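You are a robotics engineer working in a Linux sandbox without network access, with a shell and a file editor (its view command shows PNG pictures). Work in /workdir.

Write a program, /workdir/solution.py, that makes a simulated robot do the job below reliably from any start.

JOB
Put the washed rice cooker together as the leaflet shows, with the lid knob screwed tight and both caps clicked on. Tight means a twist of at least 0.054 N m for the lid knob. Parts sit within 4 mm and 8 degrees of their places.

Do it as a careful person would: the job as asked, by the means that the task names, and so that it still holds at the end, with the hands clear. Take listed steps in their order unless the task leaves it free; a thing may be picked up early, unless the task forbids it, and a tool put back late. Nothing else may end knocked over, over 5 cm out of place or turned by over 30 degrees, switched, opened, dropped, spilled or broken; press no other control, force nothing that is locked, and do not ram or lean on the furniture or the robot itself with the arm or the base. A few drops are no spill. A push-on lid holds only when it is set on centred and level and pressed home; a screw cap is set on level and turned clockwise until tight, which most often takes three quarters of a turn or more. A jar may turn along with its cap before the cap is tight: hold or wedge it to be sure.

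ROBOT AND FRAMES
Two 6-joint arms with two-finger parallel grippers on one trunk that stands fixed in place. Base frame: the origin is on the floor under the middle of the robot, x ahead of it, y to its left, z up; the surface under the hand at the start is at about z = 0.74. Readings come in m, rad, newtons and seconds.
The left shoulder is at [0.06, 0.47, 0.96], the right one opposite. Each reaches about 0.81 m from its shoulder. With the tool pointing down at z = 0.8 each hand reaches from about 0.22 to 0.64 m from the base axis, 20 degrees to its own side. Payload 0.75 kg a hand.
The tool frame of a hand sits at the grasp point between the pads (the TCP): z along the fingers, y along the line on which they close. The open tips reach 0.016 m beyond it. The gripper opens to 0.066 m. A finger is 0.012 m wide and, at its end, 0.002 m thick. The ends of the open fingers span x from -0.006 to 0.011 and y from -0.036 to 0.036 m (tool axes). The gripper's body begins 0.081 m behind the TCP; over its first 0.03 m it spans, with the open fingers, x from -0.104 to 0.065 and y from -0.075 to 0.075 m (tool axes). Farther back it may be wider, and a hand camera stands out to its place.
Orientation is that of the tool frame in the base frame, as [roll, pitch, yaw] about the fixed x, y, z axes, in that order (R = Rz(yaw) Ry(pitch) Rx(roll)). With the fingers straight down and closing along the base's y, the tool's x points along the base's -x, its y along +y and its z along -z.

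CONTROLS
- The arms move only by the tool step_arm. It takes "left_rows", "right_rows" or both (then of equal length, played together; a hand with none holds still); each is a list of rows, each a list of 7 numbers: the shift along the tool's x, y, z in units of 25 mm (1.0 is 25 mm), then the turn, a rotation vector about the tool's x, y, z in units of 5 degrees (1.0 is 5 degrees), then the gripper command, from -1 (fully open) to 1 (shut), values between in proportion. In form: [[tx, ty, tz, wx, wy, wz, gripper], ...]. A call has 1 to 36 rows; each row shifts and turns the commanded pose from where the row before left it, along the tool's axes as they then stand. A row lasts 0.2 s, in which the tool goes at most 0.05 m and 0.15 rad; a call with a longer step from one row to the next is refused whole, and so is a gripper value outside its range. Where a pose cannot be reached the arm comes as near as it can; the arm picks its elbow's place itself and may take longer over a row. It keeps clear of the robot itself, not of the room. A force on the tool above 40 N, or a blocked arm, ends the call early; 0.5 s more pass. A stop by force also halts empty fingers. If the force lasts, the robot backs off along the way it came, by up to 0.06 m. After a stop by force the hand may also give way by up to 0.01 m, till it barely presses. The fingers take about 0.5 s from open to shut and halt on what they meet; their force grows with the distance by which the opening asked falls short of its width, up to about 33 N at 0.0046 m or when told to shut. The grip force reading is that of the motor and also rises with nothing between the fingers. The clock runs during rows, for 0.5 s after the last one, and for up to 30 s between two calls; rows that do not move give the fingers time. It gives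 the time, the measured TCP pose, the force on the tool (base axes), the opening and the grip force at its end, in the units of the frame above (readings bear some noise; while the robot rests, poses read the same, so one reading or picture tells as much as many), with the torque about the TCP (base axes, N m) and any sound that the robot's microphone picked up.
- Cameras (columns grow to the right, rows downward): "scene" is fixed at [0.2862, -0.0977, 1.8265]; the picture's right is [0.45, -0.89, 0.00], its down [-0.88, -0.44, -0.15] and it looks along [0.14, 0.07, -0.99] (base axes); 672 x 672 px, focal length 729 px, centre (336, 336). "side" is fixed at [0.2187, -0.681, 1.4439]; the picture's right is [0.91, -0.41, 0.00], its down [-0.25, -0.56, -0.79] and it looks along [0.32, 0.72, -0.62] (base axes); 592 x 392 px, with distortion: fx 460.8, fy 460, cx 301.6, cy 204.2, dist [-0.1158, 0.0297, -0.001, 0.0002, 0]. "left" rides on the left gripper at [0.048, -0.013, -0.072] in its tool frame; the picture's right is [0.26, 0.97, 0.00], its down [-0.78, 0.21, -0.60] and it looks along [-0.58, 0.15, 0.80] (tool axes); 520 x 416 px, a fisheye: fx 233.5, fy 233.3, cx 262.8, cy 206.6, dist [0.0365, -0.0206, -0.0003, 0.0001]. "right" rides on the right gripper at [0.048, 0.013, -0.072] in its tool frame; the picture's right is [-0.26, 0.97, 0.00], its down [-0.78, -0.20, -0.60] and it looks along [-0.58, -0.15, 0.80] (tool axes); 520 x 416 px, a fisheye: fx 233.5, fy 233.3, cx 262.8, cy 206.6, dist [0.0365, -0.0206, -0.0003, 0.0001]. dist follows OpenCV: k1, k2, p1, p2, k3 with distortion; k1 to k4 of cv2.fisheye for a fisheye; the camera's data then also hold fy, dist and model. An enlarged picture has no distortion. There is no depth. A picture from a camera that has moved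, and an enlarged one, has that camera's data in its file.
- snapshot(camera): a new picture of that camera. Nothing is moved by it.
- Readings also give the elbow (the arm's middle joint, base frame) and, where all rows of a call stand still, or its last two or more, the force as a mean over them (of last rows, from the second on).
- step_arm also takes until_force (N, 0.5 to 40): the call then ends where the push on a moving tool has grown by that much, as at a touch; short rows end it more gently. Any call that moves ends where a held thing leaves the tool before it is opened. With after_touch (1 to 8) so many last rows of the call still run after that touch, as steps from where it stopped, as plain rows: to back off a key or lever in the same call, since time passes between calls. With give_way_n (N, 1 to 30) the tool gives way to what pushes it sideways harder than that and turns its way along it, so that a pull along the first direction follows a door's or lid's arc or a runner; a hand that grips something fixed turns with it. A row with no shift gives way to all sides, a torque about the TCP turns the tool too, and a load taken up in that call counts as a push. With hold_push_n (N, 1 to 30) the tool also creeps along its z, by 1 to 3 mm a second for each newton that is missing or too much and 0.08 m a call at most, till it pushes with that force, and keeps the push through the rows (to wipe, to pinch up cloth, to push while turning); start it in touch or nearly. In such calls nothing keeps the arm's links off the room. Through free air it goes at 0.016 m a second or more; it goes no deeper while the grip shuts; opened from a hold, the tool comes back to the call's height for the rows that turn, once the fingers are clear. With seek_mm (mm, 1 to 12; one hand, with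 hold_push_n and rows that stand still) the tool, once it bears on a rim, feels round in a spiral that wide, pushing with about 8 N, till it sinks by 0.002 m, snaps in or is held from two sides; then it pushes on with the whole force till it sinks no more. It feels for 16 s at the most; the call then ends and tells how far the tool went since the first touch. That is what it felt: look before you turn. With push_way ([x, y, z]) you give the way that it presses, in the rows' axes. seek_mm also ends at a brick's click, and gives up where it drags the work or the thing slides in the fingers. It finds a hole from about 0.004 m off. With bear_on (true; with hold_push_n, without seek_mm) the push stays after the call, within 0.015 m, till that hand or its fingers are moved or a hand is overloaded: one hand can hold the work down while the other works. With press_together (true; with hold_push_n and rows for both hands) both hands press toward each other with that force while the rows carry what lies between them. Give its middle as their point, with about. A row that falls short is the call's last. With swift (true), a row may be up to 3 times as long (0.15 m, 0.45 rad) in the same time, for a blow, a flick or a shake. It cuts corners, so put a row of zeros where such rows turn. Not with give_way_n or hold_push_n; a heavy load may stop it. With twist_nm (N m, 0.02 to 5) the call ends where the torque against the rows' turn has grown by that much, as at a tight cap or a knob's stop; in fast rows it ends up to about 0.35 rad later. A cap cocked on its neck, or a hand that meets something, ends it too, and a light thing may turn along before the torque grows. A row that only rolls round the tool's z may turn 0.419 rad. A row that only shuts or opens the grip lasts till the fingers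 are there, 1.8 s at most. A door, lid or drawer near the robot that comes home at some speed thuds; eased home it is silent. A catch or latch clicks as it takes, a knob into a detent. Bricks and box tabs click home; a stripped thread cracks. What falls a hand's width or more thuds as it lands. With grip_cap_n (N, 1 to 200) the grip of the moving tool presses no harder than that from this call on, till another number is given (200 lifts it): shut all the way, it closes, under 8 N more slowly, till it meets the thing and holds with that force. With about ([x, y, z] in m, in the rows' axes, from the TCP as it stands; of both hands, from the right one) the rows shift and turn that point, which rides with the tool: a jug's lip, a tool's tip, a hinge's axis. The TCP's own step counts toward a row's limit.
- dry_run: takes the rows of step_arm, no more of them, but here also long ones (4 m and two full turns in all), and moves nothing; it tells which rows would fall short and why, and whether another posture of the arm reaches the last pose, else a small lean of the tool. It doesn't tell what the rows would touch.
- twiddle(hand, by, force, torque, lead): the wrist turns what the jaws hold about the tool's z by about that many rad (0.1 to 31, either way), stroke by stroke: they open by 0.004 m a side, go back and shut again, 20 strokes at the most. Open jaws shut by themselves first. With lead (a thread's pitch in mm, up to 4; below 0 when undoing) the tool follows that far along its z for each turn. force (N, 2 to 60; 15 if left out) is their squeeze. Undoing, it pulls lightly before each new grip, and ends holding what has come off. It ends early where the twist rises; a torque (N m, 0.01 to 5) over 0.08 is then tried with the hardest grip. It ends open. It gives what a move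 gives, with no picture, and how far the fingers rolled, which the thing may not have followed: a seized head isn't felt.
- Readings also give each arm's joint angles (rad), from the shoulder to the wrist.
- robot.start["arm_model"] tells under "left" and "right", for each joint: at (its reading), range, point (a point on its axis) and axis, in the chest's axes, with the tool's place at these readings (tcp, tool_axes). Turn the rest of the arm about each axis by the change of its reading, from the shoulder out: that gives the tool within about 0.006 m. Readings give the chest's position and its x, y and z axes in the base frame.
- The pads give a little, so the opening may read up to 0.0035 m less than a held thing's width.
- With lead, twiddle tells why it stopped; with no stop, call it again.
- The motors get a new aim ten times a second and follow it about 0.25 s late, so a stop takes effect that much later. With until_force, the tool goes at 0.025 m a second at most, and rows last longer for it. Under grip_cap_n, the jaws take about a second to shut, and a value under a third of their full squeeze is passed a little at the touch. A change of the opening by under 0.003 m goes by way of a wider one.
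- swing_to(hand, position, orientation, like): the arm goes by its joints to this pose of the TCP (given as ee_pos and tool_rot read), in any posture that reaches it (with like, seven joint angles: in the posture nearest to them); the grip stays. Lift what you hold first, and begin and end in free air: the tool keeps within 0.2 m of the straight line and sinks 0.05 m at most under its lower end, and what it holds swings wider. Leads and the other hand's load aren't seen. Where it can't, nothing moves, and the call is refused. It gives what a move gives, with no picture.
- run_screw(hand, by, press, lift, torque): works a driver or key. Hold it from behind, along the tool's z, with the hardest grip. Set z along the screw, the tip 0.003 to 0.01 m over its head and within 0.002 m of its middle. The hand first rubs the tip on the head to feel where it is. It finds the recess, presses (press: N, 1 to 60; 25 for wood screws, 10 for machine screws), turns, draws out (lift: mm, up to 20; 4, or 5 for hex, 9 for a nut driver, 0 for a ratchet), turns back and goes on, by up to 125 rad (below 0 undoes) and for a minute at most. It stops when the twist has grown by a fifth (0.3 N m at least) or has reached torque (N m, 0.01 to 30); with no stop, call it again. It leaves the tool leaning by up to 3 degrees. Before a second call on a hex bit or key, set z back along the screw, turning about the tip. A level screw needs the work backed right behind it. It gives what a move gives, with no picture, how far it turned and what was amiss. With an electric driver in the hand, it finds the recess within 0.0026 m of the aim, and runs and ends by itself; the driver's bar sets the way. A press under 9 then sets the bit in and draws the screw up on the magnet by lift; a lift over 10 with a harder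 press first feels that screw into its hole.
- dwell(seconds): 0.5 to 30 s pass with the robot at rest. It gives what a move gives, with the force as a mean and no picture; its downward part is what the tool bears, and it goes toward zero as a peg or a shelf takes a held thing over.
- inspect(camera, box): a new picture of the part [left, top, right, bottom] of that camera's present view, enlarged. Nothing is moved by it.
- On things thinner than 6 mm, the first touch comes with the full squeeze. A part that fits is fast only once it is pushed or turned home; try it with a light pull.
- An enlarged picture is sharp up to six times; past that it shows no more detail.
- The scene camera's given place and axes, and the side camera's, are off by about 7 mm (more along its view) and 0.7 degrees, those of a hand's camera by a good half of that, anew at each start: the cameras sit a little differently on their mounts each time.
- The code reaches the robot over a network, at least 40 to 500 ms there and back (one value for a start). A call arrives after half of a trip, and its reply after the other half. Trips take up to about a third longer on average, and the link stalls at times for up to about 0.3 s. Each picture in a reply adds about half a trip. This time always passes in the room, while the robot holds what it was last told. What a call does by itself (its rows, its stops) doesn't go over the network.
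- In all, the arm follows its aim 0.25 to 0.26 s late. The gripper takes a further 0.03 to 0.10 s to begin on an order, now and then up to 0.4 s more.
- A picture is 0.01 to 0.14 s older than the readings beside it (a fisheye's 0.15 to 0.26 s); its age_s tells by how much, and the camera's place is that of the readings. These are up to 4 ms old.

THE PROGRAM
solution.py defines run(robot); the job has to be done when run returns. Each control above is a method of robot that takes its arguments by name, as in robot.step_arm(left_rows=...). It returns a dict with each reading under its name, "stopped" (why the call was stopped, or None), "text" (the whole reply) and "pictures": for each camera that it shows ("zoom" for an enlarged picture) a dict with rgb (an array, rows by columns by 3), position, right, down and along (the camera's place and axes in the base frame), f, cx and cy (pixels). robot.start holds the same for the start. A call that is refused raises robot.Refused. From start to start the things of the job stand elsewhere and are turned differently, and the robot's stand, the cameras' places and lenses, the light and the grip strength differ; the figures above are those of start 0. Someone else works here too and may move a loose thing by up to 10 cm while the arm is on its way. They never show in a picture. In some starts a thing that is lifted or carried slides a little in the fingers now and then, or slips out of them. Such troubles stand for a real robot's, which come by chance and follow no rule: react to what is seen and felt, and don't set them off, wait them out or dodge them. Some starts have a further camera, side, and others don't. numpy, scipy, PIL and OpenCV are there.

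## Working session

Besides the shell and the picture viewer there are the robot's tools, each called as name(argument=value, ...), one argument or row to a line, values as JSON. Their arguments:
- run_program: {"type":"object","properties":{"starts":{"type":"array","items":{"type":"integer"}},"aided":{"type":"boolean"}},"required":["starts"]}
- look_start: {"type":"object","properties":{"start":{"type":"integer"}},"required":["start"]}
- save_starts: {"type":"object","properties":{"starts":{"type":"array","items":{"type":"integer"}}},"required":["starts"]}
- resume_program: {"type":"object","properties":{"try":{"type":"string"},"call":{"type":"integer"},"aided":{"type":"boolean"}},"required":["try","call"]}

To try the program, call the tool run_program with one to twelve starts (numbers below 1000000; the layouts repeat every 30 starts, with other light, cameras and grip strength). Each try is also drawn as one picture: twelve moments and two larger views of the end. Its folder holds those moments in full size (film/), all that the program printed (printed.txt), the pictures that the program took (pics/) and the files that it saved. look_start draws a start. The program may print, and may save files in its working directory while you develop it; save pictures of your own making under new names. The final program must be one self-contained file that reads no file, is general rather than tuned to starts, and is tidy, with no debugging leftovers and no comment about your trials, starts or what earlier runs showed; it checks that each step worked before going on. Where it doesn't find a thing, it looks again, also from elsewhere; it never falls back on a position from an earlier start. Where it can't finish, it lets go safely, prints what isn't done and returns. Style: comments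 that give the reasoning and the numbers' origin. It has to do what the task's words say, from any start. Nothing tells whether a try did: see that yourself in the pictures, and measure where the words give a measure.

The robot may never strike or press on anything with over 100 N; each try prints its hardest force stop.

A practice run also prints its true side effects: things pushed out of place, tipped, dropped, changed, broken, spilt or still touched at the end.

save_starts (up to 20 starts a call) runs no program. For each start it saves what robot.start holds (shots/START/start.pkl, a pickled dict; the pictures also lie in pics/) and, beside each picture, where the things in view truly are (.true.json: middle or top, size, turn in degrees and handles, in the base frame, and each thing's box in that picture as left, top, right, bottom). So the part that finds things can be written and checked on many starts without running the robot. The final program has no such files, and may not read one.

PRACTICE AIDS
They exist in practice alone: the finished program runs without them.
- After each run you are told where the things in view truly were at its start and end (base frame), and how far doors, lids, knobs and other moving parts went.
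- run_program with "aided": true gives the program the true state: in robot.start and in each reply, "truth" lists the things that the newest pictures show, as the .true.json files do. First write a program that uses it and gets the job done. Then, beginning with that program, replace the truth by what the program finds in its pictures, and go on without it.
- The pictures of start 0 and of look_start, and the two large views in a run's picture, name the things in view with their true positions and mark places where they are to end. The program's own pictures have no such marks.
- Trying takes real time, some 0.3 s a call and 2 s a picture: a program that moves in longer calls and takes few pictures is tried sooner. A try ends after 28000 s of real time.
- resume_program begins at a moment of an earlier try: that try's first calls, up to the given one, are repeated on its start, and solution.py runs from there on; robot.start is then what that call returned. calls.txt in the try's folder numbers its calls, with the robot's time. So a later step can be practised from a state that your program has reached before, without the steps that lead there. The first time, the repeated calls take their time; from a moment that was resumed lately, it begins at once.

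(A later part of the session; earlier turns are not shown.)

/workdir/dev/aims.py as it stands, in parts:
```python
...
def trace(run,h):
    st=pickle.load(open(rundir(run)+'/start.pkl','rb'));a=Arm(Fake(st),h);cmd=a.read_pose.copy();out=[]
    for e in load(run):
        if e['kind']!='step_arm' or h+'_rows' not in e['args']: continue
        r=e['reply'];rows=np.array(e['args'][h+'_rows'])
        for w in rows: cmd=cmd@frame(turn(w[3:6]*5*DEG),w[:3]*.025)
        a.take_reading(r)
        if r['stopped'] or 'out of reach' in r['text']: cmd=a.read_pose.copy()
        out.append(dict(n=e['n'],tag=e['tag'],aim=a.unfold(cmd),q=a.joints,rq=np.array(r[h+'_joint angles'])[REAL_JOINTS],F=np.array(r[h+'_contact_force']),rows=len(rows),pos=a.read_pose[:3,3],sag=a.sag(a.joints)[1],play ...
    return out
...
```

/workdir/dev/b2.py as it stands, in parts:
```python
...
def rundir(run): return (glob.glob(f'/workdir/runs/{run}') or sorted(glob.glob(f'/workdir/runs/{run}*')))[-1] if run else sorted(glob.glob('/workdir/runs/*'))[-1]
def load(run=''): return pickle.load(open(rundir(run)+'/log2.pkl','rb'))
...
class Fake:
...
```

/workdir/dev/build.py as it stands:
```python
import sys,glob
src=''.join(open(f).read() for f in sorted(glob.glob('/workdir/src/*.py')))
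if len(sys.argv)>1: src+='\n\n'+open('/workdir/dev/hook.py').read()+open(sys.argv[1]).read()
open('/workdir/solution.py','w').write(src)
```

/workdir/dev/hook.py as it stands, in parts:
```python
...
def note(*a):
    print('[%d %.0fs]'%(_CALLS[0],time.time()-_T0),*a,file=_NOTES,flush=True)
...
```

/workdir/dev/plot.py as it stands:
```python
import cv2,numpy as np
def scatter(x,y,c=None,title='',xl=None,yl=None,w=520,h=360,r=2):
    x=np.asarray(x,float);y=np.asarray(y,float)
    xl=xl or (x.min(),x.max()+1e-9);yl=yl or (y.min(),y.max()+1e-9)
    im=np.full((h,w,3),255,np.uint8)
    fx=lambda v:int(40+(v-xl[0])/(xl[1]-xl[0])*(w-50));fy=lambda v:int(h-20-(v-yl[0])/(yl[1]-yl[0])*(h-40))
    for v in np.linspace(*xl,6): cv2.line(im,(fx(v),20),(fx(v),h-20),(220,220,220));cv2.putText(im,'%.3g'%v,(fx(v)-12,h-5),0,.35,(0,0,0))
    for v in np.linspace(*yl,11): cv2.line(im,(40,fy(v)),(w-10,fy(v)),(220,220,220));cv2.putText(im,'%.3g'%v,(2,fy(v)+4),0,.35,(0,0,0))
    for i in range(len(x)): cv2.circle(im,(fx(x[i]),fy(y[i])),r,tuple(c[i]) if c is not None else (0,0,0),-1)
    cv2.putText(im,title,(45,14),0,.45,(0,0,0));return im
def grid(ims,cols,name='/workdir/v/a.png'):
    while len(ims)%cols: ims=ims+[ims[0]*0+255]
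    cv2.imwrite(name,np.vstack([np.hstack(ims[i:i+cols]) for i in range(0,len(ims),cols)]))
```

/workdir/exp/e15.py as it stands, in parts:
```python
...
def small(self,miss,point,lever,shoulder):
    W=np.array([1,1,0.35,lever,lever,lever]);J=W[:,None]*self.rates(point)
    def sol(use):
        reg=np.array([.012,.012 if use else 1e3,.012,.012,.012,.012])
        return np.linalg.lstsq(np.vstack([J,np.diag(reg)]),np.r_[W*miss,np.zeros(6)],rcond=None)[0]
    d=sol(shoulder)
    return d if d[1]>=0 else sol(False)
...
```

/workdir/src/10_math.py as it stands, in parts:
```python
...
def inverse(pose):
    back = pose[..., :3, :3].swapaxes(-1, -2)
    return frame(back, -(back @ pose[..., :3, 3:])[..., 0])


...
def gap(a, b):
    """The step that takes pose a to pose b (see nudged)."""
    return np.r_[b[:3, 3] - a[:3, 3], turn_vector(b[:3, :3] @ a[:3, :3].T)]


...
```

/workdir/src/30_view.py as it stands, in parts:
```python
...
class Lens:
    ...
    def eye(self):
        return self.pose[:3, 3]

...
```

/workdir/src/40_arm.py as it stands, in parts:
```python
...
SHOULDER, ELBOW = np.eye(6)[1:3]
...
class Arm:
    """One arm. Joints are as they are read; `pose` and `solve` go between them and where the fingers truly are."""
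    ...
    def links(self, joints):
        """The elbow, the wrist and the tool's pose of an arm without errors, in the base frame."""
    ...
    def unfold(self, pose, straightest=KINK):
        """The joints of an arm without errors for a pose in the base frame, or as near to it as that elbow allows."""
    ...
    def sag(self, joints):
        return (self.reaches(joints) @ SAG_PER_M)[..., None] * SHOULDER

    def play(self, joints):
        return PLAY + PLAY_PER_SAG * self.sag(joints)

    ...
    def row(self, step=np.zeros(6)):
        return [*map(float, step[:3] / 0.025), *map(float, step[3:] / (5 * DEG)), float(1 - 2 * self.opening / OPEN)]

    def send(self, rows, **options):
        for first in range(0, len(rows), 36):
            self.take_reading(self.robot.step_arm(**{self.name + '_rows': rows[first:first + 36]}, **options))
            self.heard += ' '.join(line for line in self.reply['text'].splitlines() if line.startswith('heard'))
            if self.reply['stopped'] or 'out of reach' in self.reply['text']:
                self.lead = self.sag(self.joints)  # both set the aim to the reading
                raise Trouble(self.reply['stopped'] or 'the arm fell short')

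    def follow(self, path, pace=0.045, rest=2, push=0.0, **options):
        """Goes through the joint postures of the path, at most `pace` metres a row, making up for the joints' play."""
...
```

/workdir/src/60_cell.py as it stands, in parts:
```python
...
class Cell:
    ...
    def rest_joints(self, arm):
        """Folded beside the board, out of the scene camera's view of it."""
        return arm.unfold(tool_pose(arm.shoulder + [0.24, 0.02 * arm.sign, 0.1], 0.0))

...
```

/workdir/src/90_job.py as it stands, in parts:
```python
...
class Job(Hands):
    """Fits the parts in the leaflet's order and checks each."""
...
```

```bash
cd /workdir && python3 dev/aims.py 029_start2 left 3 62 | cut -c1-150; python3 dev/aims.py 032_start2 left 3 42 | cut -c1-150
```

```text
3 16 daim 606.9 1127.6 -1224.6 104.3 -678.3 109.1 | dq 622.6 1126.2 -1249.7  86.7 -645.2 130.6 | lead   1.6  -9.0  29.9   0.2 -31.0  -5.0 | el 0.72 dz
4 3 daim   0.0   0.0   0.0   0.0   0.0   0.0 | dq   0.3  -0.5   1.0  -0.8  -2.4   0.0 | lead   1.3  -8.6  28.9   1.0 -28.6  -5.0 | el 0.72 dz 0.2
5 3 daim   0.0   0.0   0.0   0.0   0.0   0.0 | dq  -0.3   1.7  -3.3   2.2   1.5  -2.2 | lead   1.6 -10.3  32.2  -1.3 -30.1  -2.8 | el 0.71 dz 0.1
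6 3 daim   0.0   0.0   0.0   0.0   0.0   0.0 | dq   0.8  -1.6   3.0  -2.8  -3.6   3.0 | lead   0.7  -8.7  29.2   1.6 -26.5  -5.9 | el 0.72 dz 0.2
7 3 daim   0.0   0.0   0.0   0.0   0.0   0.0 | dq   0.2   1.5  -3.4  -0.3   1.9   0.4 | lead   0.6 -10.2  32.6   1.8 -28.4  -6.3 | el 0.71 dz 0.2
8 3 daim  -0.0   0.2   2.7  -0.0   0.1   0.0 | dq   0.0  -0.0  16.8   1.9 -17.3  -0.9 | lead   0.5 -10.1  18.6  -0.1 -11.0  -5.3 | el 0.73 dz -4.9
9 3 daim  -0.0   0.2   2.7  -0.0   0.1   0.0 | dq  -0.7   1.0   1.6   4.3   0.8  -2.1 | lead   1.3 -10.9  19.7  -4.4 -11.7  -3.2 | el 0.73 dz -1.4
10 3 daim  -0.0   0.1   2.7  -0.0   0.1   0.0 | dq   0.5  -2.2   4.2  -5.1   7.7   2.2 | lead   0.7  -8.6  18.2   0.7 -19.2  -5.4 | el 0.74 dz -1.5
11 3 daim  -0.0   0.1   2.7  -0.0   0.1   0.0 | dq   0.3  -0.5   1.4  -0.7  -2.8   0.0 | lead   0.4  -7.9  19.5   1.4 -16.3  -5.4 | el 0.74 dz 0.1
12 3 daim  -0.0   0.1   2.7  -0.0   0.1   0.0 | dq   0.7   0.7   4.2  -2.2  -6.0   2.6 | lead  -0.3  -8.5  18.0   3.6 -10.2  -8.0 | el 0.74 dz -1.5
13 3 daim  -0.0   0.1   2.7  -0.0   0.1   0.0 | dq  -0.4   0.4  18.4   1.5 -11.3  -1.9 | lead   0.1  -8.7   2.4   2.1   1.3  -6.0 | el 0.76 dz -6.7
14 3 daim  -0.0   0.1   2.7  -0.0   0.1   0.0 | dq   0.3   0.8   2.9  -2.8   2.6   0.2 | lead  -0.2  -9.4   2.2   4.9  -1.2  -6.2 | el 0.76 dz -2.2
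15 3 daim  -0.0   0.1   2.7  -0.0   0.1   0.0 | dq   0.0  -0.6   2.7   2.5   2.9   1.6 | lead  -0.2  -8.6   2.2   2.4  -4.0  -7.8 | el 0.77 dz -1.1
16 3 daim   0.0  -0.1  -2.7   0.0  -0.1  -0.0 | dq  -0.2   1.0  -3.2   0.5   7.4  -0.3 | lead   0.0  -9.8   2.7   1.9 -11.5  -7.5 | el 0.76 dz -0.3
17 3 daim   0.0  -0.1  -2.7   0.0  -0.1  -0.0 | dq  -0.3  -1.0   0.3   1.7  -6.8  -1.8 | lead   0.3  -8.9  -0.3   0.2  -4.9  -5.8 | el 0.76 dz 1.5
18 3 daim   0.0  -0.1  -2.7   0.0  -0.1  -0.0 | dq   0.3   0.1  -4.0  -1.1   2.0   0.6 | lead  -0.0  -9.1   1.0   1.3  -7.0  -6.4 | el 0.76 dz 1.4
19 3 daim   0.0  -0.1  -2.7   0.0  -0.1  -0.0 | dq  -0.2   2.0 -12.1  -2.1   7.9  -0.5 | lead   0.2 -11.3  10.4   3.4 -15.0  -5.9 | el 0.75 dz 2.8
20 3 daim   0.0  -0.1  -2.7   0.0  -0.1  -0.0 | dq  -0.2  -1.7   0.4   3.8  -2.7  -1.8 | lead   0.4  -9.7   7.2  -0.4 -12.4  -4.1 | el 0.75 dz 1.4
21 3 daim   0.0  -0.1  -2.7   0.0  -0.1  -0.0 | dq   0.6   0.7  -6.6  -2.9   4.7   3.8 | lead  -0.2 -10.6  11.1   2.6 -17.2  -8.0 | el 0.74 dz 1.7
22 3 daim   0.0  -0.2  -2.7   0.0  -0.1  -0.0 | dq  -0.3  -0.1  -2.4   2.8  -0.4  -0.9 | lead   0.0 -10.6  10.8  -0.2 -17.0  -7.1 | el 0.74 dz 1.2
23 3 daim   0.0  -0.2  -2.7   0.0  -0.1  -0.0 | dq  -0.2   0.2   2.3   1.4 -13.0  -2.2 | lead   0.3 -11.0   5.8  -1.6  -4.1  -5.0 | el 0.74 dz 0.7
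24 3 daim   0.0  -0.2  -2.7   0.0  -0.1  -0.0 | dq   0.5   0.1  -0.6  -3.5   2.4   1.4 | lead  -0.2 -11.2   3.6   1.8  -6.6  -6.4 | el 0.74 dz -0.2
25 3 daim   0.0  -0.2  -2.7   0.0  -0.1  -0.0 | dq   0.2  -0.7 -13.4   0.0   9.0  -0.4 | lead  -0.4 -10.7  14.4   1.8 -15.7  -6.0 | el 0.73 dz 5.1
26 3 daim   0.0  -0.2  -2.7   0.0  -0.1  -0.0 | dq  -0.3   0.1  -0.6   0.2   0.5  -0.3 | lead  -0.1 -11.0  12.2   1.6 -16.3  -5.8 | el 0.73 dz 0.1
27 3 daim   0.0  -0.2  -2.7   0.0  -0.1  -0.0 | dq   0.1   1.1  -9.8   3.7   4.0   0.4 | lead  -0.2 -12.3  19.3  -2.1 -20.4  -6.2 | el 0.72 dz 3.0
28 3 daim   0.0  -0.2  -2.7   0.0  -0.1  -0.0 | dq   0.1   0.7  -7.6  -0.9   2.6   1.3 | lead  -0.3 -13.1  24.3  -1.1 -23.1  -7.5 | el 0.71 dz 2.5
29 3 daim   0.0  -0.2  -2.7   0.0  -0.1  -0.0 | dq  -0.6  -1.4   2.7   0.9  -6.3  -1.9 | lead   0.2 -11.9  18.9  -2.1 -16.9  -5.6 | el 0.71 dz 0.7
30 3 daim  -0.0   0.2   2.7  -0.0   0.1   0.0 | dq  -0.2   0.8   6.7   2.1  -5.5  -2.1 | lead   0.4 -12.5  14.9  -4.2 -11.3  -3.5 | el 0.72 dz -2.7
31 3 daim  -0.0   0.2   2.7  -0.0   0.1   0.0 | dq   0.7   0.1   0.8  -3.0  -0.6   2.3 | lead  -0.3 -12.5  16.8  -1.1 -10.6  -5.8 | el 0.72 dz -0.4
32 3 daim  -0.0   0.2   2.7  -0.0   0.1   0.0 | dq  -0.3  -0.4   2.7   0.4  -2.3  -0.6 | lead  -0.1 -12.0  16.9  -1.5  -8.2  -5.2 | el 0.72 dz -0.6
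33 3 daim  -0.0   0.2   2.7  -0.0   0.1   0.0 | dq   0.5  -0.3  17.1  -1.6  -8.2   1.2 | lead  -0.6 -11.6   2.5   0.1   0.1  -6.4 | el 0.74 dz -6.2
34 3 daim  -0.0   0.2   2.7  -0.0   0.1   0.0 | dq  -0.6  -0.7   1.2   0.2   7.9  -2.7 | lead   0.0 -10.7   4.0  -0.1  -7.7  -3.7 | el 0.74 dz -1.1
35 3 daim  -0.0   0.2   2.7  -0.0   0.1   0.0 | dq  -0.1   0.4  -0.6   0.5  -1.3   0.8 | lead   0.1 -10.9   7.3  -0.6  -6.2  -4.4 | el 0.74 dz 0.2
36 3 daim  -0.0   0.2   2.7  -0.0   0.1   0.0 | dq  -0.1  -0.1   8.7  -1.0  -5.3   0.8 | lead   0.2 -10.6   1.4   0.3  -0.8  -5.2 | el 0.75 dz -3.0
37 3 daim  -0.0   0.2   2.7  -0.0   0.1   0.0 | dq  -0.2   0.2  -8.4   2.0  12.5  -1.7 | lead   0.5 -10.6  12.5  -1.6 -13.2  -3.5 | el 0.74 dz 1.9
38 3 daim  -0.0   0.1   2.7  -0.0   0.1   0.0 | dq   0.1   0.4   0.1  -1.4  -2.5   1.0 | lead   0.4 -10.9  15.1  -0.2 -10.6  -4.5 | el 0.74 dz 0.0
39 3 daim  -0.0   0.1   2.7  -0.0   0.1   0.0 | dq  -0.4  -1.4  14.3   0.5  -9.6  -1.3 | lead   0.7  -9.4   3.5  -0.7  -0.9  -3.1 | el 0.75 dz -4.0
40 3 daim   0.0   0.0   0.0  -0.0   3.0   0.0 | dq   0.5   0.0   0.2  -1.4   4.3   1.0 | lead   0.3  -9.4   3.3   0.7  -2.2  -4.1 | el 0.75 dz -0.7
41 3 daim  -0.0   0.0  -0.0  -0.0   3.0   0.0 | dq   0.0   0.1  -0.8  -0.1   0.7   0.1 | lead   0.3  -9.5   4.2   0.8   0.1  -4.2 | el 0.75 dz 0.2
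42 3 daim   0.0  -0.0   0.0  -0.0   3.0   0.0 | dq  -0.3   1.2  -1.7   0.7   2.4  -0.1 | lead   0.6 -10.7   5.9   0.0   0.7  -4.1 | el 0.75 dz -0.4
43 3 daim   0.0   0.0  -0.0  -0.0   3.0   0.0 | dq  -0.4  -1.7   4.6   2.1  -3.5  -3.6 | lead   1.0  -9.0   1.3  -2.0   7.2  -0.5 | el 0.76 dz -0.3
44 3 daim   0.0  -0.0   0.0  -0.0   3.0   0.0 | dq   0.8   1.1  -6.3  -5.2  17.6   3.8 | lead   0.2 -10.1   7.6   3.2  -7.4  -4.3 | el 0.75 dz -0.5
45 3 daim   0.0   0.0   0.0  -0.0   3.0   0.0 | dq   0.2  -0.8   4.1  -1.9  -1.0   1.7 | lead   0.0  -9.3   3.5   5.1  -3.4  -6.0 | el 0.75 dz -1.1
46 3 daim   0.0  -0.0   0.0   0.0  -3.0  -0.0 | dq   0.1   0.4  -0.7  -0.1   0.3   0.2 | lead  -0.1  -9.7   4.2   5.2  -6.7  -6.2 | el 0.75 dz 0.0
47 3 daim   0.0   0.0  -0.0   0.0  -3.0  -0.0 | dq   0.0  -0.4  -0.9   4.4   0.0  -1.0 | lead  -0.2  -9.3   5.2   0.9  -9.8  -5.1 | el 0.75 dz 0.7
48 3 daim   0.0   0.0   0.0   0.0  -3.0  -0.0 | dq   0.5   0.9  -3.4  -2.3   2.2   3.4 | lead  -0.7 -10.3   8.6   3.1 -15.0  -8.6 | el 0.75 dz 0.5
49 3 daim  -0.0   0.0  -0.0   0.0  -3.0  -0.0 | dq  -1.2   0.5 -17.2   3.8   9.5  -4.7 | lead   0.5 -10.8  25.8  -0.6 -27.5  -3.8 | el 0.73 dz 5.9
50 3 daim  -0.0   0.0  -0.0   0.0  -3.0  -0.0 | dq   0.2   1.7   1.6  -1.3 -10.8   1.5 | lead   0.3 -12.5  24.2   0.7 -19.7  -5.3 | el 0.73 dz -0.4
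51 3 daim   0.0   0.0  -0.0   0.0  -3.0  -0.0 | dq   0.5  -0.3   0.8  -1.6  -0.3   1.3 | lead  -0.1 -12.2  23.4   2.3 -22.4  -6.6 | el 0.73 dz -0.1
52 3 daim   0.0   0.0  -0.0   0.0  -3.0  -0.0 | dq  -0.2  -1.1   3.8   0.1 -11.9  -1.7 | lead   0.1 -11.1  19.7   2.3 -13.5  -4.9 | el 0.74 dz 0.7
53 3 daim  -0.0   0.0  -0.0   0.0  -3.0  -0.0 | dq   0.1   0.4  -0.3  -0.1  -0.1   0.2 | lead  -0.1 -11.5  20.0   2.4 -16.5  -5.1 | el 0.74 dz -0.1
54 3 daim  -0.0   0.0   0.0   0.0  -3.0  -0.0 | dq   0.4  -0.5  12.0   3.1 -13.6   2.6 | lead  -0.5 -11.0   8.0  -0.7  -5.8  -7.7 | el 0.75 dz -3.0
55 3 daim   0.0  -0.0   0.0   0.0  -3.0  -0.0 | dq   0.0   0.0   0.0   0.0   0.0   0.0 | lead  -0.5 -11.0   8.0  -0.7  -8.8  -7.7 | el 0.75 dz 0.0
56 3 daim  -0.0   0.0  -0.0  -0.0   3.0   0.0 | dq  -0.0  -0.3   0.3  -0.2  -0.9  -0.2 | lead  -0.5 -10.7   7.7  -0.5  -4.9  -7.5 | el 0.75 dz 0.2
57 3 daim   0.0   0.0   0.0  -0.0   3.0   0.0 | dq  -0.3   1.5  -4.2   0.3  10.5  -0.9 | lead  -0.2 -12.2  11.9  -0.8 -12.4  -6.6 | el 0.74 dz -0.6
58 3 daim   0.0  -0.0   0.0  -0.0   3.0   0.0 | dq  -0.1   0.5  -1.3   0.0   0.8  -0.1 | lead  -0.1 -12.7  13.2  -0.9 -10.2  -6.6 | el 0.74 dz 0.1
59 3 daim  -0.0   0.0  -0.0  -0.0   3.0   0.0 | dq   0.2  -0.6  -2.7  -0.3   8.9  -0.1 | lead  -0.3 -12.1  16.0  -0.6 -16.0  -6.5 | el 0.74 dz 0.4
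60 3 daim  -0.0  -0.0   0.0  -0.0   3.0   0.0 | dq   0.2  -1.8   4.2  -0.5  -4.2  -0.3 | lead  -0.5 -10.2  11.8  -0.1  -8.8  -6.1 | el 0.74 dz 0.0
61 3 daim   0.0   0.0  -0.0  -0.0   3.0   0.0 | dq  -0.3  -0.5   1.1   0.5   0.3  -0.2 | lead  -0.2  -9.8  10.6  -0.6  -6.1  -5.9 | el 0.75 dz -0.2
62 3 daim   1.0   0.0  -0.0  -0.0   0.0   0.0 | dq  -0.1   0.5  -1.3   0.0   0.8  -0.1 | lead   0.9 -10.3  11.9  -0.7  -6.9  -5.8 | el 0.74 dz 0.1
3 16 daim 607.3 1125.8 -1222.4 103.6 -679.4 109.4 | dq 623.5 1121.4 -1241.4  85.9 -654.3 130.1 | lead   2.5  -7.6  25.7   0.4 -23.5  -2.7 | el 0.72 dz
4 4 daim  -0.0   0.0  -0.0   0.0   0.0   0.0 | dq   0.1   0.1  -1.1   4.1  -5.7  -0.3 | lead   2.4  -7.7  26.9  -3.7 -17.7  -2.4 | el 0.72 dz 1.3
5 4 daim   0.0   0.0  -0.0  -0.0   0.0   0.0 | dq   1.1   3.3  -2.1  -3.0   3.3   2.3 | lead   1.3 -11.0  28.9  -0.7 -21.1  -4.7 | el 0.72 dz -1.9
6 4 daim  -0.0   0.0  -0.0   0.0   0.0  -0.0 | dq  -0.4   0.4   8.6  -0.7 -10.6  -1.1 | lead   1.7 -11.4  20.3   0.0 -10.5  -3.6 | el 0.73 dz -2.6
7 4 daim  -0.0   0.0   0.0   0.0  -0.0  -0.0 | dq  -0.2  -0.8   7.2  -0.6  -2.7  -0.7 | lead   1.9 -10.6  13.1   0.6  -7.8  -2.8 | el 0.73 dz -2.2
8 4 daim  -0.0   0.0  -0.0   0.0   0.0   0.0 | dq   0.5   0.4  13.3   1.4  -0.5   0.3 | lead   1.4 -11.1  -0.1  -0.8  -7.3  -3.1 | el 0.75 dz -6.0
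9 4 daim  -0.0   0.0  -0.0  -0.0   0.0   0.0 | dq  -0.2  -0.1   0.6  -2.1  -6.2   0.0 | lead   1.6 -11.0  -0.8   1.3  -1.1  -3.2 | el 0.75 dz 0.6
10 4 daim  -0.0   0.1   2.8  -0.0   0.1   0.0 | dq   0.1   1.4  -5.5   0.0  12.0   2.1 | lead   1.5 -12.3   7.5   1.3 -13.0  -5.2 | el 0.74 dz -0.2
11 4 daim  -0.0   0.1   2.8  -0.0   0.1   0.0 | dq   0.7  -3.1   4.8  -2.8  -5.3   0.9 | lead   0.8  -9.1   5.6   4.0  -7.7  -6.1 | el 0.75 dz 0.7
12 4 daim  -0.0   0.1   2.8  -0.0   0.1   0.0 | dq  -0.9   1.0  13.2   9.2 -11.2  -3.7 | lead   1.7 -10.0  -4.9  -5.2   3.6  -2.3 | el 0.76 dz -4.8
13 4 daim  -0.0   0.1   2.8  -0.0   0.1   0.0 | dq   1.3  -0.1   6.3  -6.3  -1.2   4.9 | lead   0.4  -9.8  -8.4   1.1   4.9  -7.2 | el 0.77 dz -2.6
14 4 daim  -0.0   0.1   2.8  -0.0   0.1   0.0 | dq  -0.3   0.8  22.9   0.8 -12.4  -6.4 | lead   0.7 -10.5 -28.4   0.2  17.5  -0.8 | el 0.79 dz -8.8
15 4 daim  -0.0   0.1   2.8  -0.0   0.1   0.0 | dq  -0.1  -2.2   0.8   6.2   8.7  -3.0 | lead   0.8  -8.2 -26.4  -6.0   8.8   2.2 | el 0.79 dz 0.1
16 4 daim  -0.0   0.1   2.8  -0.0   0.1   0.0 | dq  -0.3  -0.3  -5.1  -0.2   5.4   0.3 | lead   1.1  -7.8 -18.5  -5.8   3.5   1.9 | el 0.79 dz 1.7
17 4 daim  -0.0   0.1   2.8  -0.0   0.1   0.0 | dq  -0.1   0.5  -3.9   0.7   5.7  -1.2 | lead   1.2  -8.2 -11.7  -6.5  -2.1   3.1 | el 0.78 dz 0.6
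18 4 daim   0.0  -0.1  -2.8   0.0  -0.1  -0.0 | dq  -0.1  -1.0  -4.2  -3.3  -1.1   0.4 | lead   1.2  -7.3 -10.3  -3.2  -1.0   2.7 | el 0.78 dz 2.6
19 4 daim   0.0  -0.1  -2.8   0.0  -0.1  -0.0 | dq   0.2  -1.3   1.8   4.3  -4.6   1.2 | lead   1.1  -6.1 -14.9  -7.5   3.5   1.4 | el 0.78 dz 0.8
20 4 daim   0.0  -0.1  -2.8   0.0  -0.1  -0.0 | dq  -0.3   1.4  -8.9  -0.3   4.9  -1.1 | lead   1.3  -7.5  -8.8  -7.3  -1.5   2.5 | el 0.77 dz 2.3
21 4 daim   0.0  -0.1  -2.8   0.0  -0.1  -0.0 | dq   0.3   0.5  -2.6  -1.3   0.5  -0.1 | lead   1.0  -8.1  -9.0  -5.9  -2.1   2.6 | el 0.77 dz 0.7
22 4 daim   0.0  -0.1  -2.8   0.0  -0.1  -0.0 | dq   0.1  -0.7  -2.8  -2.8  -1.0   0.6 | lead   0.9  -7.5  -9.0  -3.1  -1.2   2.0 | el 0.77 dz 1.8
23 4 daim   0.0  -0.1  -2.8   0.0  -0.1  -0.0 | dq  -0.2  -0.8  -1.5  -0.5   0.4  -0.3 | lead   1.1  -6.9 -10.3  -2.6  -1.7   2.2 | el 0.76 dz 1.1
24 4 daim   0.0  -0.1  -2.8   0.0  -0.1  -0.0 | dq   0.2   1.2 -10.6  -0.5   4.1   0.4 | lead   0.9  -8.2  -2.5  -2.0  -5.9   1.8 | el 0.75 dz 3.2
25 4 daim   0.0  -0.1  -2.8   0.0  -0.1  -0.0 | dq  -0.2  -0.7   2.8   6.9  -4.1  -1.7 | lead   1.1  -7.6  -8.1  -8.9  -1.9   3.5 | el 0.76 dz -0.1
26 4 daim   0.0  -0.1  -2.8   0.0  -0.1  -0.0 | dq  -0.1  -0.3   0.3   0.1   0.1  -0.2 | lead   1.3  -7.4 -11.2  -9.1  -2.0   3.7 | el 0.76 dz 0.1
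27 4 daim   0.0  -0.1  -2.8   0.0  -0.1  -0.0 | dq  -0.2  -1.1  -1.4  -0.3  -1.8   0.4 | lead   1.4  -6.4 -12.6  -8.8  -0.3   3.2 | el 0.76 dz 1.6
28 4 daim   0.0  -0.1  -2.8   0.0  -0.1  -0.0 | dq   0.6   1.6 -15.5  -1.6   5.5   1.5 | lead   0.8  -8.1   0.1  -7.2  -5.9   1.7 | el 0.74 dz 4.9
29 4 daim   0.0  -0.1  -2.8   0.0  -0.1  -0.0 | dq  -0.7  -0.7  -2.8   1.0  -0.7  -1.4 | lead   1.5  -7.6   0.1  -8.1  -5.3   3.0 | el 0.74 dz 1.8
30 4 daim   0.0  -0.1  -2.8   0.0  -0.1  -0.0 | dq  -0.6  -0.4   0.9   2.8   1.6  -3.0 | lead   2.1  -7.3  -3.6 -11.0  -7.0   6.1 | el 0.74 dz -0.3
31 4 daim   0.0  -0.1  -2.8   0.0  -0.1  -0.0 | dq   0.5  -1.1   0.9  -3.2  -3.8   2.6 | lead   1.6  -6.3  -7.3  -7.7  -3.3   3.5 | el 0.74 dz 0.8
32 4 daim  -0.0   0.1   2.8  -0.0   0.1   0.0 | dq  -0.3   0.5  -1.8   0.7   3.2   0.1 | lead   1.9  -6.8  -2.7  -8.4  -6.4   3.4 | el 0.74 dz 0.0
33 4 daim  -0.0   0.1   2.8  -0.0   0.1   0.0 | dq  -0.2   0.9   3.0   1.0  -1.9  -0.4 | lead   2.1  -7.5  -2.9  -9.4  -4.3   3.9 | el 0.74 dz -1.6
34 4 daim  -0.0   0.1   2.8  -0.0   0.1   0.0 | dq   0.6  -0.1   0.1  -3.0   0.3   2.3 | lead   1.5  -7.3  -0.2  -6.4  -4.5   1.6 | el 0.74 dz -0.1
35 4 daim  -0.0   0.1   2.8  -0.0   0.1   0.0 | dq  -0.8  -0.2   7.1   1.8  -2.9  -4.2 | lead   2.4  -7.0  -4.5  -8.2  -1.5   5.8 | el 0.75 dz -2.5
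36 4 daim  -0.0   0.1   2.8  -0.0   0.1   0.0 | dq   0.4  -0.4   1.4  -0.9   3.2   1.3 | lead   2.0  -6.5  -3.1  -7.2  -4.6   4.5 | el 0.75 dz -0.8
37 4 daim  -0.0   0.1   2.8  -0.0   0.1   0.0 | dq  -0.0  -0.2  -0.3  -0.3  -3.8   0.4 | lead   2.0  -6.2   0.1  -7.0  -0.7   4.1 | el 0.75 dz 0.8
38 4 daim  -0.0   0.1   2.8  -0.0   0.1   0.0 | dq  -0.4  -0.5   3.5   0.8   1.3  -1.2 | lead   2.4  -5.6  -0.7  -7.8  -1.9   5.4 | el 0.75 dz -1.4
39 4 daim  -0.0   0.1   2.8  -0.0   0.1   0.0 | dq  -0.1   0.7   2.2  -1.4   0.3   1.5 | lead   2.5  -6.2  -0.0  -6.4  -2.2   3.9 | el 0.75 dz -1.5
40 4 daim  -0.0   0.1   2.8  -0.0   0.1   0.0 | dq  -0.4  -0.6   1.5   1.4   1.4  -2.1 | lead   2.9  -5.5   1.3  -7.8  -3.5   5.9 | el 0.76 dz -0.4
41 4 daim  -0.0   0.1   2.8  -0.0   0.1   0.0 | dq   0.0  -0.4   5.8   0.6  -1.0  -1.0 | lead   2.9  -5.0  -1.7  -8.4  -2.4   7.0 | el 0.76 dz -2.1
42 4 daim   0.0  -0.0   0.0   0.0   2.0  -0.0 | dq  -0.1   1.0  10.6  -0.3  -1.0   0.0 | lead   2.9  -6.0 -12.3  -8.1   0.6   6.9 | el 0.77 dz -5.2
```

```bash
cd /workdir && cat > exp/e17.py <<'E'
import os
def experiment(robot):
    c=Job(robot);a=c.arms[0];var=int(os.getcwd().split('start')[-1])%2
    for b in c.arms: b.follow([c.rest_joints(b)])
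    q0=np.array([0.7,0.72,0.78,0.1,0.9,0.2])
    V=[[('plain',1,2,{}),('until',1,2,dict(until_force=40)),('give',1,2,dict(give_way_n=30)),('twist',1,2,dict(twist_nm=5))],
       [('split',4,2,{}),('rest0',1,0,{}),('rest8',1,8,{}),('swift',1,2,dict(swift=True))]][var]
    for name,split,rest,opt in V:
        a.follow([q0-0.05*SHOULDER,q0]);aim=a.joints+a.lead;aim[1]-=0.008;last=a.joints+a.lead;Zs=[];Rs=[]
        for s,n in((1,16),(-1,16),(1,10)):
            for k in range(n):
                aim=aim+ELBOW*3e-3*s
                P=a.links(np.linspace(last,aim,split+1)-a.sag(aim))[2];last=aim
                try: a.send([a.row(gap(np.eye(4),inverse(p)@q)) for p,q in zip(P,P[1:])]+[a.row()]*rest,**opt)
                except (Trouble,robot.Refused) as e: note(e)
                Zs.append(a.reply['left_joint angles'][3]*1e3);Rs.append(a.reply['left_joint angles'][5]*1e3)
        a.lead=aim-a.joints;a.lead=np.clip(a.lead,-a.play(a.joints),a.play(a.joints))
        print(name,'elbow',' '.join('%d'%round(x) for x in np.diff(Zs)));print(name,'wrist',' '.join('%d'%round(x) for x in np.diff(Rs)))
E
python3 dev/build.py exp/e17.py
```

```text
(no output)
```

run_program(
  starts=[2,3],
  aided=true,
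)

```text
start 2: the program ran to its end; ended at 212 s after 174 calls; force stops 0; side effects: none; picture: runs/038_start2/film.png
truly, at the start (base frame, m): inner pot middle [0.586, 0.279, 0.789], turned -90.0 degrees; steam basket middle [0.419, 0.279, 0.768], turned -90.0 degrees; cooker lid middle [0.542, -0.163, 0.769], turned -35.0 degrees; drip cup middle [0.413, -0.013, 0.769], turned -124.0 degrees; paddle holder middle [0.392, -0.063, 0.771], turned -93.0 degrees; rice paddle middle [0.406, -0.222, 0.824], turned -90.0 degrees; lid knob middle [0.324, -0.158, 0.757], turned 102.0 degrees; vent cap middle [0.414, -0.189, 0.757], turned -32.0 degrees; switch cap middle [0.356, 0.08, 0.757], turned 114.0 degrees; walnut board middle [0.501, 0.054, 0.761], turned -90.0 degrees; rice cooker middle [0.551, 0.065, 0.802], turned -90.0 degrees; tamari flask middle [0.366, -0.355, 0.756], turned -87.0 degrees; mirin flask middle [0.441, -0.355, 0.756], turned -94.0 degrees
truly, at the end (base frame, m): inner pot middle [0.586, 0.279, 0.789], turned -90.0 degrees; steam basket middle [0.419, 0.279, 0.768], turned -90.0 degrees; cooker lid middle [0.542, -0.163, 0.769], turned -35.0 degrees; drip cup middle [0.413, -0.013, 0.769], turned -124.0 degrees; paddle holder middle [0.392, -0.063, 0.771], turned -93.0 degrees; rice paddle middle [0.406, -0.222, 0.824], turned -90.0 degrees; lid knob middle [0.324, -0.158, 0.757], turned 102.0 degrees; vent cap middle [0.414, -0.189, 0.757], turned -32.0 degrees; switch cap middle [0.356, 0.08, 0.757], turned 114.0 degrees; rice cooker middle [0.551, 0.065, 0.802], turned -90.0 degrees; walnut board middle [0.501, 0.054, 0.761], turned -90.0 degrees; tamari flask middle [0.366, -0.355, 0.756], turned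 -87.0 degrees; brown carton left bottom flap middle [0.386, -0.525, 0.748], turned to 0.0 degrees (shut 90.0, open 0.0); green teacup middle [0.724, 0.189, 0.773], turned -90.0 degrees; brown carton front bottom flap middle [0.382, -0.555, 0.742], turned to 0.0 degrees (shut 90.0, open 0.0); mirin flask middle [0.441, -0.355, 0.756], turned -94.0 degrees
truly, parts that move: brown carton left bottom flap turns from 90 (shut) to 0 (open) degrees: 0 at the start, 0 to 0 on the way, 0 at the end; brown carton front bottom flap turns from 90 (shut) to 0 (open) degrees: 0 at the start, 0 to 0 on the way, 0 at the end; brown carton left wall turns from 90 (shut) to 0 (open) degrees: 2 at the start, 2 to 2 on the way, 2 at the end
plain elbow 2 19 11 0 1 6 3 0 12 6 1 4 2 3 2 0 -7 0 -2 -7 -3 -2 -9 -7 -5 2 0 -7 10 0 -2 -1 0 0 0 3 0 4 0 8 0
plain wrist -4 -10 -7 8 0 -3 9 -4 -7 -2 0 0 0 0 0 0 7 0 0 2 2 -2 4 0 5 -12 1 6 -14 1 4 0 0 0 0 3 0 -3 0 -4 0
until elbow -2 0 11 -2 4 0 1 9 2 2 -2 2 8 0 14 0 -3 -11 0 -1 -4 -7 -9 -3 0 -4 2 -5 -7 0 0 0 5 0 4 12 0 0 3 4 3
until wrist 0 0 -10 9 -4 2 0 -4 2 0 4 0 -4 2 -7 2 7 5 -4 0 0 2 4 -7 0 5 -11 6 5 -5 0 0 -7 7 -2 -7 5 -2 0 0 0
give elbow 0 6 1 2 5 2 7 0 2 7 0 2 7 0 0 1 0 -3 -7 2 0 -4 -10 0 -2 -4 0 -8 -2 0 -7 5 0 5 6 0 7 0 1 4 -2
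give wrist 0 -5 -3 0 0 0 0 7 -2 -7 7 0 -7 5 0 0 4 -2 3 -7 2 2 5 -7 4 0 0 3 -3 0 1 -7 0 -1 0 0 -2 2 0 8 0
twist elbow 0 0 0 4 2 0 3 9 3 2 0 2 0 2 1 4 0 0 -5 0 0 0 -2 -11 -1 -6 0 -1 -2 -14 0 0 3 0 11 -5 -2 9 0 1 9
twist wrist 0 0 0 -1 7 0 -4 -5 -2 0 11 -2 0 0 7 -9 0 0 9 -7 0 -2 0 5 0 0 -5 2 -2 7 -5 0 -5 3 -5 14 0 -11 4 0 -4

start 3: the program ran to its end; ended at 275 s after 174 calls; force stops 0; side effects: none; picture: runs/038_start3/film.png
truly, at the start (base frame, m): inner pot middle [0.536, 0.329, 0.789], turned -90.0 degrees; steam basket middle [0.369, 0.329, 0.768], turned -90.0 degrees; cooker lid middle [0.626, -0.132, 0.768], turned -76.0 degrees; drip cup middle [0.316, 0.218, 0.769], turned 30.0 degrees; paddle holder middle [0.316, -0.081, 0.771], turned 144.0 degrees; rice paddle middle [0.356, -0.172, 0.824], turned -90.0 degrees; lid knob middle [0.289, 0.129, 0.761], turned 174.0 degrees; vent cap middle [0.314, 0.028, 0.757], turned 35.0 degrees; switch cap middle [0.509, -0.08, 0.757], turned -120.0 degrees; rice cooker middle [0.501, 0.115, 0.802], turned -90.0 degrees; walnut board middle [0.451, 0.104, 0.761], turned -90.0 degrees; tamari flask middle [0.316, -0.305, 0.756], turned -87.0 degrees; mirin flask middle [0.391, -0.305, 0.756], turned -94.0 degrees; starch packet middle [0.471, -0.303, 0.758], turned -85.0 degrees; sesame tin middle [0.556, -0.26, 0.759], turned -82.0 degrees; ginger tin middle [0.561, -0.34, 0.76], turned -102.0 degrees
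truly, at the end (base frame, m): inner pot middle [0.536, 0.329, 0.789], turned -90.0 degrees; steam basket middle [0.369, 0.329, 0.768], turned -90.0 degrees; cooker lid middle [0.626, -0.132, 0.768], turned -76.0 degrees; drip cup middle [0.316, 0.218, 0.769], turned 30.0 degrees; paddle holder middle [0.316, -0.081, 0.771], turned 144.0 degrees; rice paddle middle [0.356, -0.172, 0.824], turned -90.0 degrees; lid knob middle [0.289, 0.129, 0.761], turned 174.0 degrees; vent cap middle [0.314, 0.028, 0.757], turned 35.0 degrees; switch cap middle [0.509, -0.08, 0.757], turned -120.0 degrees; rice cooker middle [0.501, 0.115, 0.802], turned -90.0 degrees; walnut board middle [0.451, 0.104, 0.761], turned -90.0 degrees; rice cooker leaflet middle [0.821, 0.093, 0.873], turned -90.0 degrees; brown carton left bottom flap middle [0.336, -0.475, 0.748], turned to 0.0 degrees (shut 90.0, open 0.0); brown carton front bottom flap middle [0.332, -0.505, 0.742], turned to 0.0 degrees (shut 90.0, open 0.0); brown carton left wall middle [0.416, -0.475, 0.748], turned to 2.0 degrees (shut 90.0, open 0.0); green teacup middle [0.674, 0.239, 0.773], turned -90.0 degrees
truly, parts that move: brown carton left bottom flap turns from 90 (shut) to 0 (open) degrees: 0 at the start, 0 to 0 on the way, 0 at the end; brown carton front bottom flap turns from 90 (shut) to 0 (open) degrees: 0 at the start, 0 to 0 on the way, 0 at the end; brown carton left wall turns from 90 (shut) to 0 (open) degrees: 2 at the start, 2 to 2 on the way, 2 at the end
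split elbow 5 7 7 -10 8 11 -2 2 7 2 7 0 1 11 0 -2 0 -2 -12 -2 -1 -9 -2 0 -7 -9 -5 -5 2 -4 -9 -3 5 18 1 4 9 7 1 -3 0
split wrist -5 -7 -4 14 -5 -7 11 -6 -5 0 0 0 0 -2 4 3 -1 0 8 -5 2 5 -7 0 7 4 1 0 -8 8 6 0 -6 -8 -2 0 -5 -2 -4 13 -2
rest0 elbow 0 7 12 0 2 12 0 0 5 0 0 2 -2 9 7 0 0 -12 -7 0 -5 0 -7 0 -6 -1 0 -4 0 0 -17 10 9 0 3 2 2 -2 7 5 0
rest0 wrist 0 -7 -7 4 -2 -9 9 -2 -3 3 -2 13 0 -9 -4 0 4 7 5 0 0 0 0 -2 2 -5 0 3 -5 0 5 -10 -7 3 0 0 7 0 -5 2 2
rest8 elbow 7 5 0 9 0 12 2 0 0 10 -2 -1 1 14 0 -5 -9 0 -1 -9 0 0 -11 2 -2 -8 1 -1 -2 -5 -14 8 11 3 0 2 9 9 -2 0 3
rest8 wrist -4 -7 4 -4 -2 -5 2 0 5 -3 7 0 0 -9 3 7 7 -7 2 7 -7 0 7 -9 4 5 -9 2 0 2 9 -11 -7 4 0 -4 -3 1 2 0 0
swift elbow 0 8 0 0 -1 1 6 1 0 0 14 0 0 0 4 0 -7 0 -4 4 2 -11 0 -5 -7 -5 1 0 0 -5 -5 -2 0 7 9 0 2 7 0 0 3
swift wrist 0 -7 7 7 -2 -3 3 -3 7 0 -9 -2 14 0 -5 0 7 -5 3 -12 -2 7 0 4 3 2 -12 0 0 5 4 0 0 -9 0 0 0 -2 4 0 0
```

```bash
cd /workdir && sed -i "s/cmd=a.read_pose.copy();out=\[\]/cmd=frame(np.diag([-1.,1,-1]),a.read_pose[:3,3]);out=[]/; s/out.append(dict(n=e\['n'\],/out.append(dict(cmd=cmd,n=e['n'],/" dev/aims.py && cat > /tmp/ik5.py <<'E'
import sys;sys.argv=sys.argv[:1]
exec(open('/workdir/dev/aims.py').read())
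from plot import *
ims=[]
for run in('038_start2','038_start3'):
    o=[e for e in trace(run,'left')][1:];a=Arm(Fake(pickle.load(open(rundir(run)+'/start.pkl','rb'))),'left')
    C=np.array([e['cmd'] for e in o]);Q=np.array([e['rq'] for e in o]);A=np.array([e['aim'] for e in o]);dq=np.diff(Q,axis=0)*1e3;small=np.array([abs(p['aim']-e['aim']).max()<.02 for p,e in zip(o,o[1:])])
    k=np.arange(len(o));col=[(255*(i//43%2),0,255*(i//86)) for i in k]
    ims+=[scatter(A[:,2]*1e3,Q[:,2]*1e3-A[:,2]*1e3,col,run),scatter(dq[small,2]+np.random.randn(small.sum())*.2,dq[small,4]+np.random.randn(small.sum())*.2,None,'d elbow, d wrist',(-20,20),(-20,20)),scatter(k,(Q-A)[:,2]*1e3,col)]
    base=np.diff(A,axis=0)*1e3
    for step in(.5e-3,1e-3,2e-3):
        best=[]
        for off in itertools.product(np.arange(10)*step/10,repeat=3):
            P=C.copy();P[:,:3,3]=np.round((P[:,:3,3]+off)/step)*step-off
            d=np.diff(a.unfold(P),axis=0)*1e3-base;best.append((np.corrcoef(d[small,2],(dq-base)[small,2])[0,1],np.array(off)*1e3))
        print(run,step,max(best,key=lambda b:b[0]))
grid(ims,3)
E
python3 /tmp/ik5.py
```

```text
Traceback (most recent call last):
  File "/tmp/ik5.py", line 9, in <module>
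    ims+=[scatter(A[:,2]*1e3,Q[:,2]*1e3-A[:,2]*1e3,col,run),scatter(dq[small,2]+np.random.randn(small.sum())*.2,dq[small,4]+np.random.randn(small.sum())*.2,None,'d elbow, d wrist',(-20,20),(-20,20)),scatter(k,(Q-A)[:,2]*1e3,col)]
          ~~~~~~~^^^^^^^^^^^^^^^^^^^^^^^^^^^^^^^^^^^^^^^^^^
  File "/workdir/dev/plot.py", line 9, in scatter
    for i in range(len(x)): cv2.circle(im,(fx(x[i]),fy(y[i])),r,tuple(c[i]) if c is not None else (0,0,0),-1)
                            ~~~~~~~~~~^^^^^^^^^^^^^^^^^^^^^^^^^^^^^^^^^^^^^^^^^^^^^^^^^^^^^^^^^^^^^^^^^^^^^^^
cv2.error: OpenCV(4.12.0) :-1: error: (-5:Bad argument) in function 'circle'
> Overload resolution failed:
>  - Scalar value for argument 'color' is not numeric
>  - Scalar value for argument 'color' is not numeric
```

View /workdir/v/a.png

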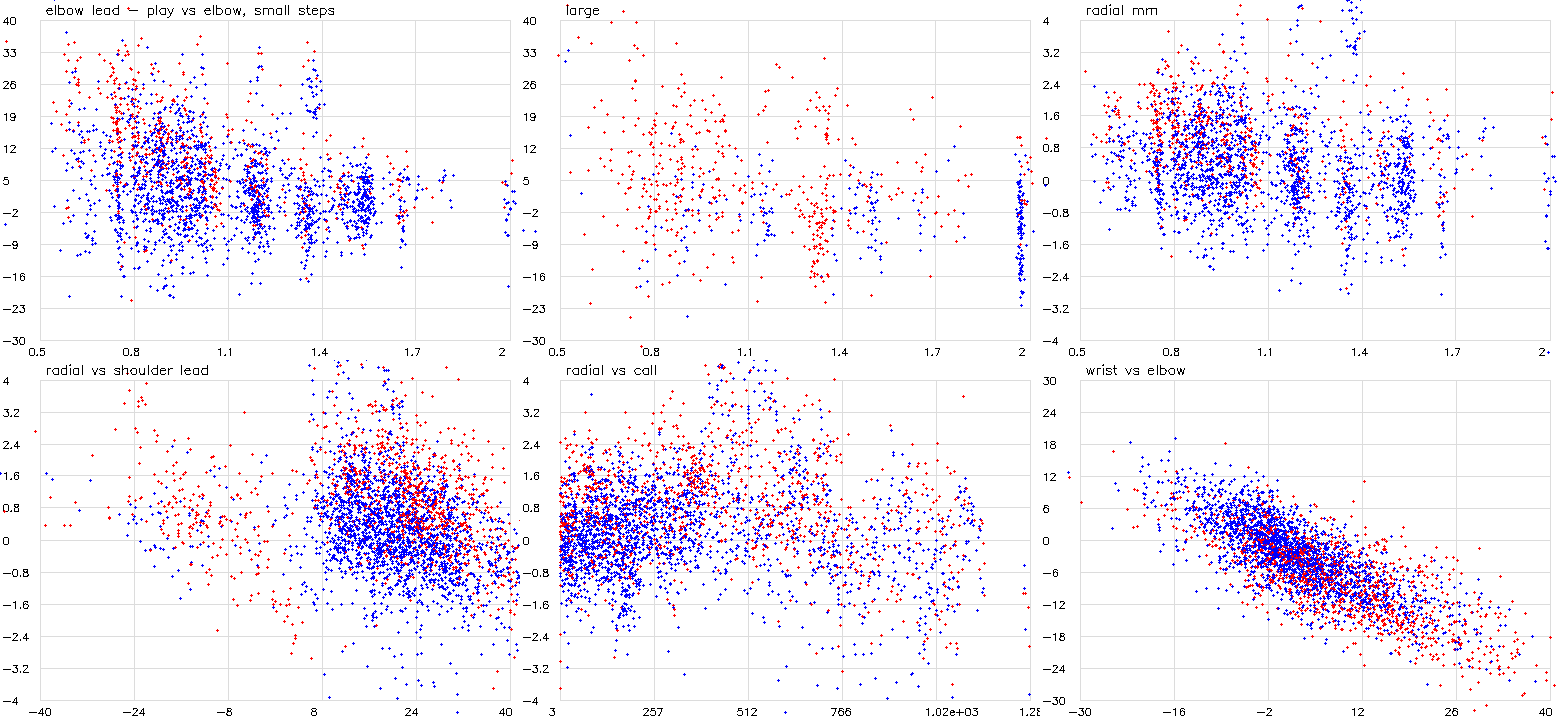

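```bash
cd /workdir && sed -i 's/tuple(c\[i\])/tuple(map(int,c[i]))/' dev/plot.py && python3 /tmp/ik5.py
```

```text
038_start2 0.0005 (np.float64(0.16674833953679474), array([0.1, 0.1, 0.2]))
038_start2 0.001 (np.float64(0.12219520242042435), array([0.6, 0.4, 0.4]))
038_start2 0.002 (np.float64(0.1337553331921614), array([1. , 0.8, 0.6]))
038_start3 0.0005 (np.float64(0.15894873872841037), array([0.3, 0.4, 0.1]))
038_start3 0.001 (np.float64(0.2338555184265067), array([0.4, 0.8, 0.7]))
038_start3 0.002 (np.float64(0.19356880184111025), array([1.8, 0.2, 0.4]))
```

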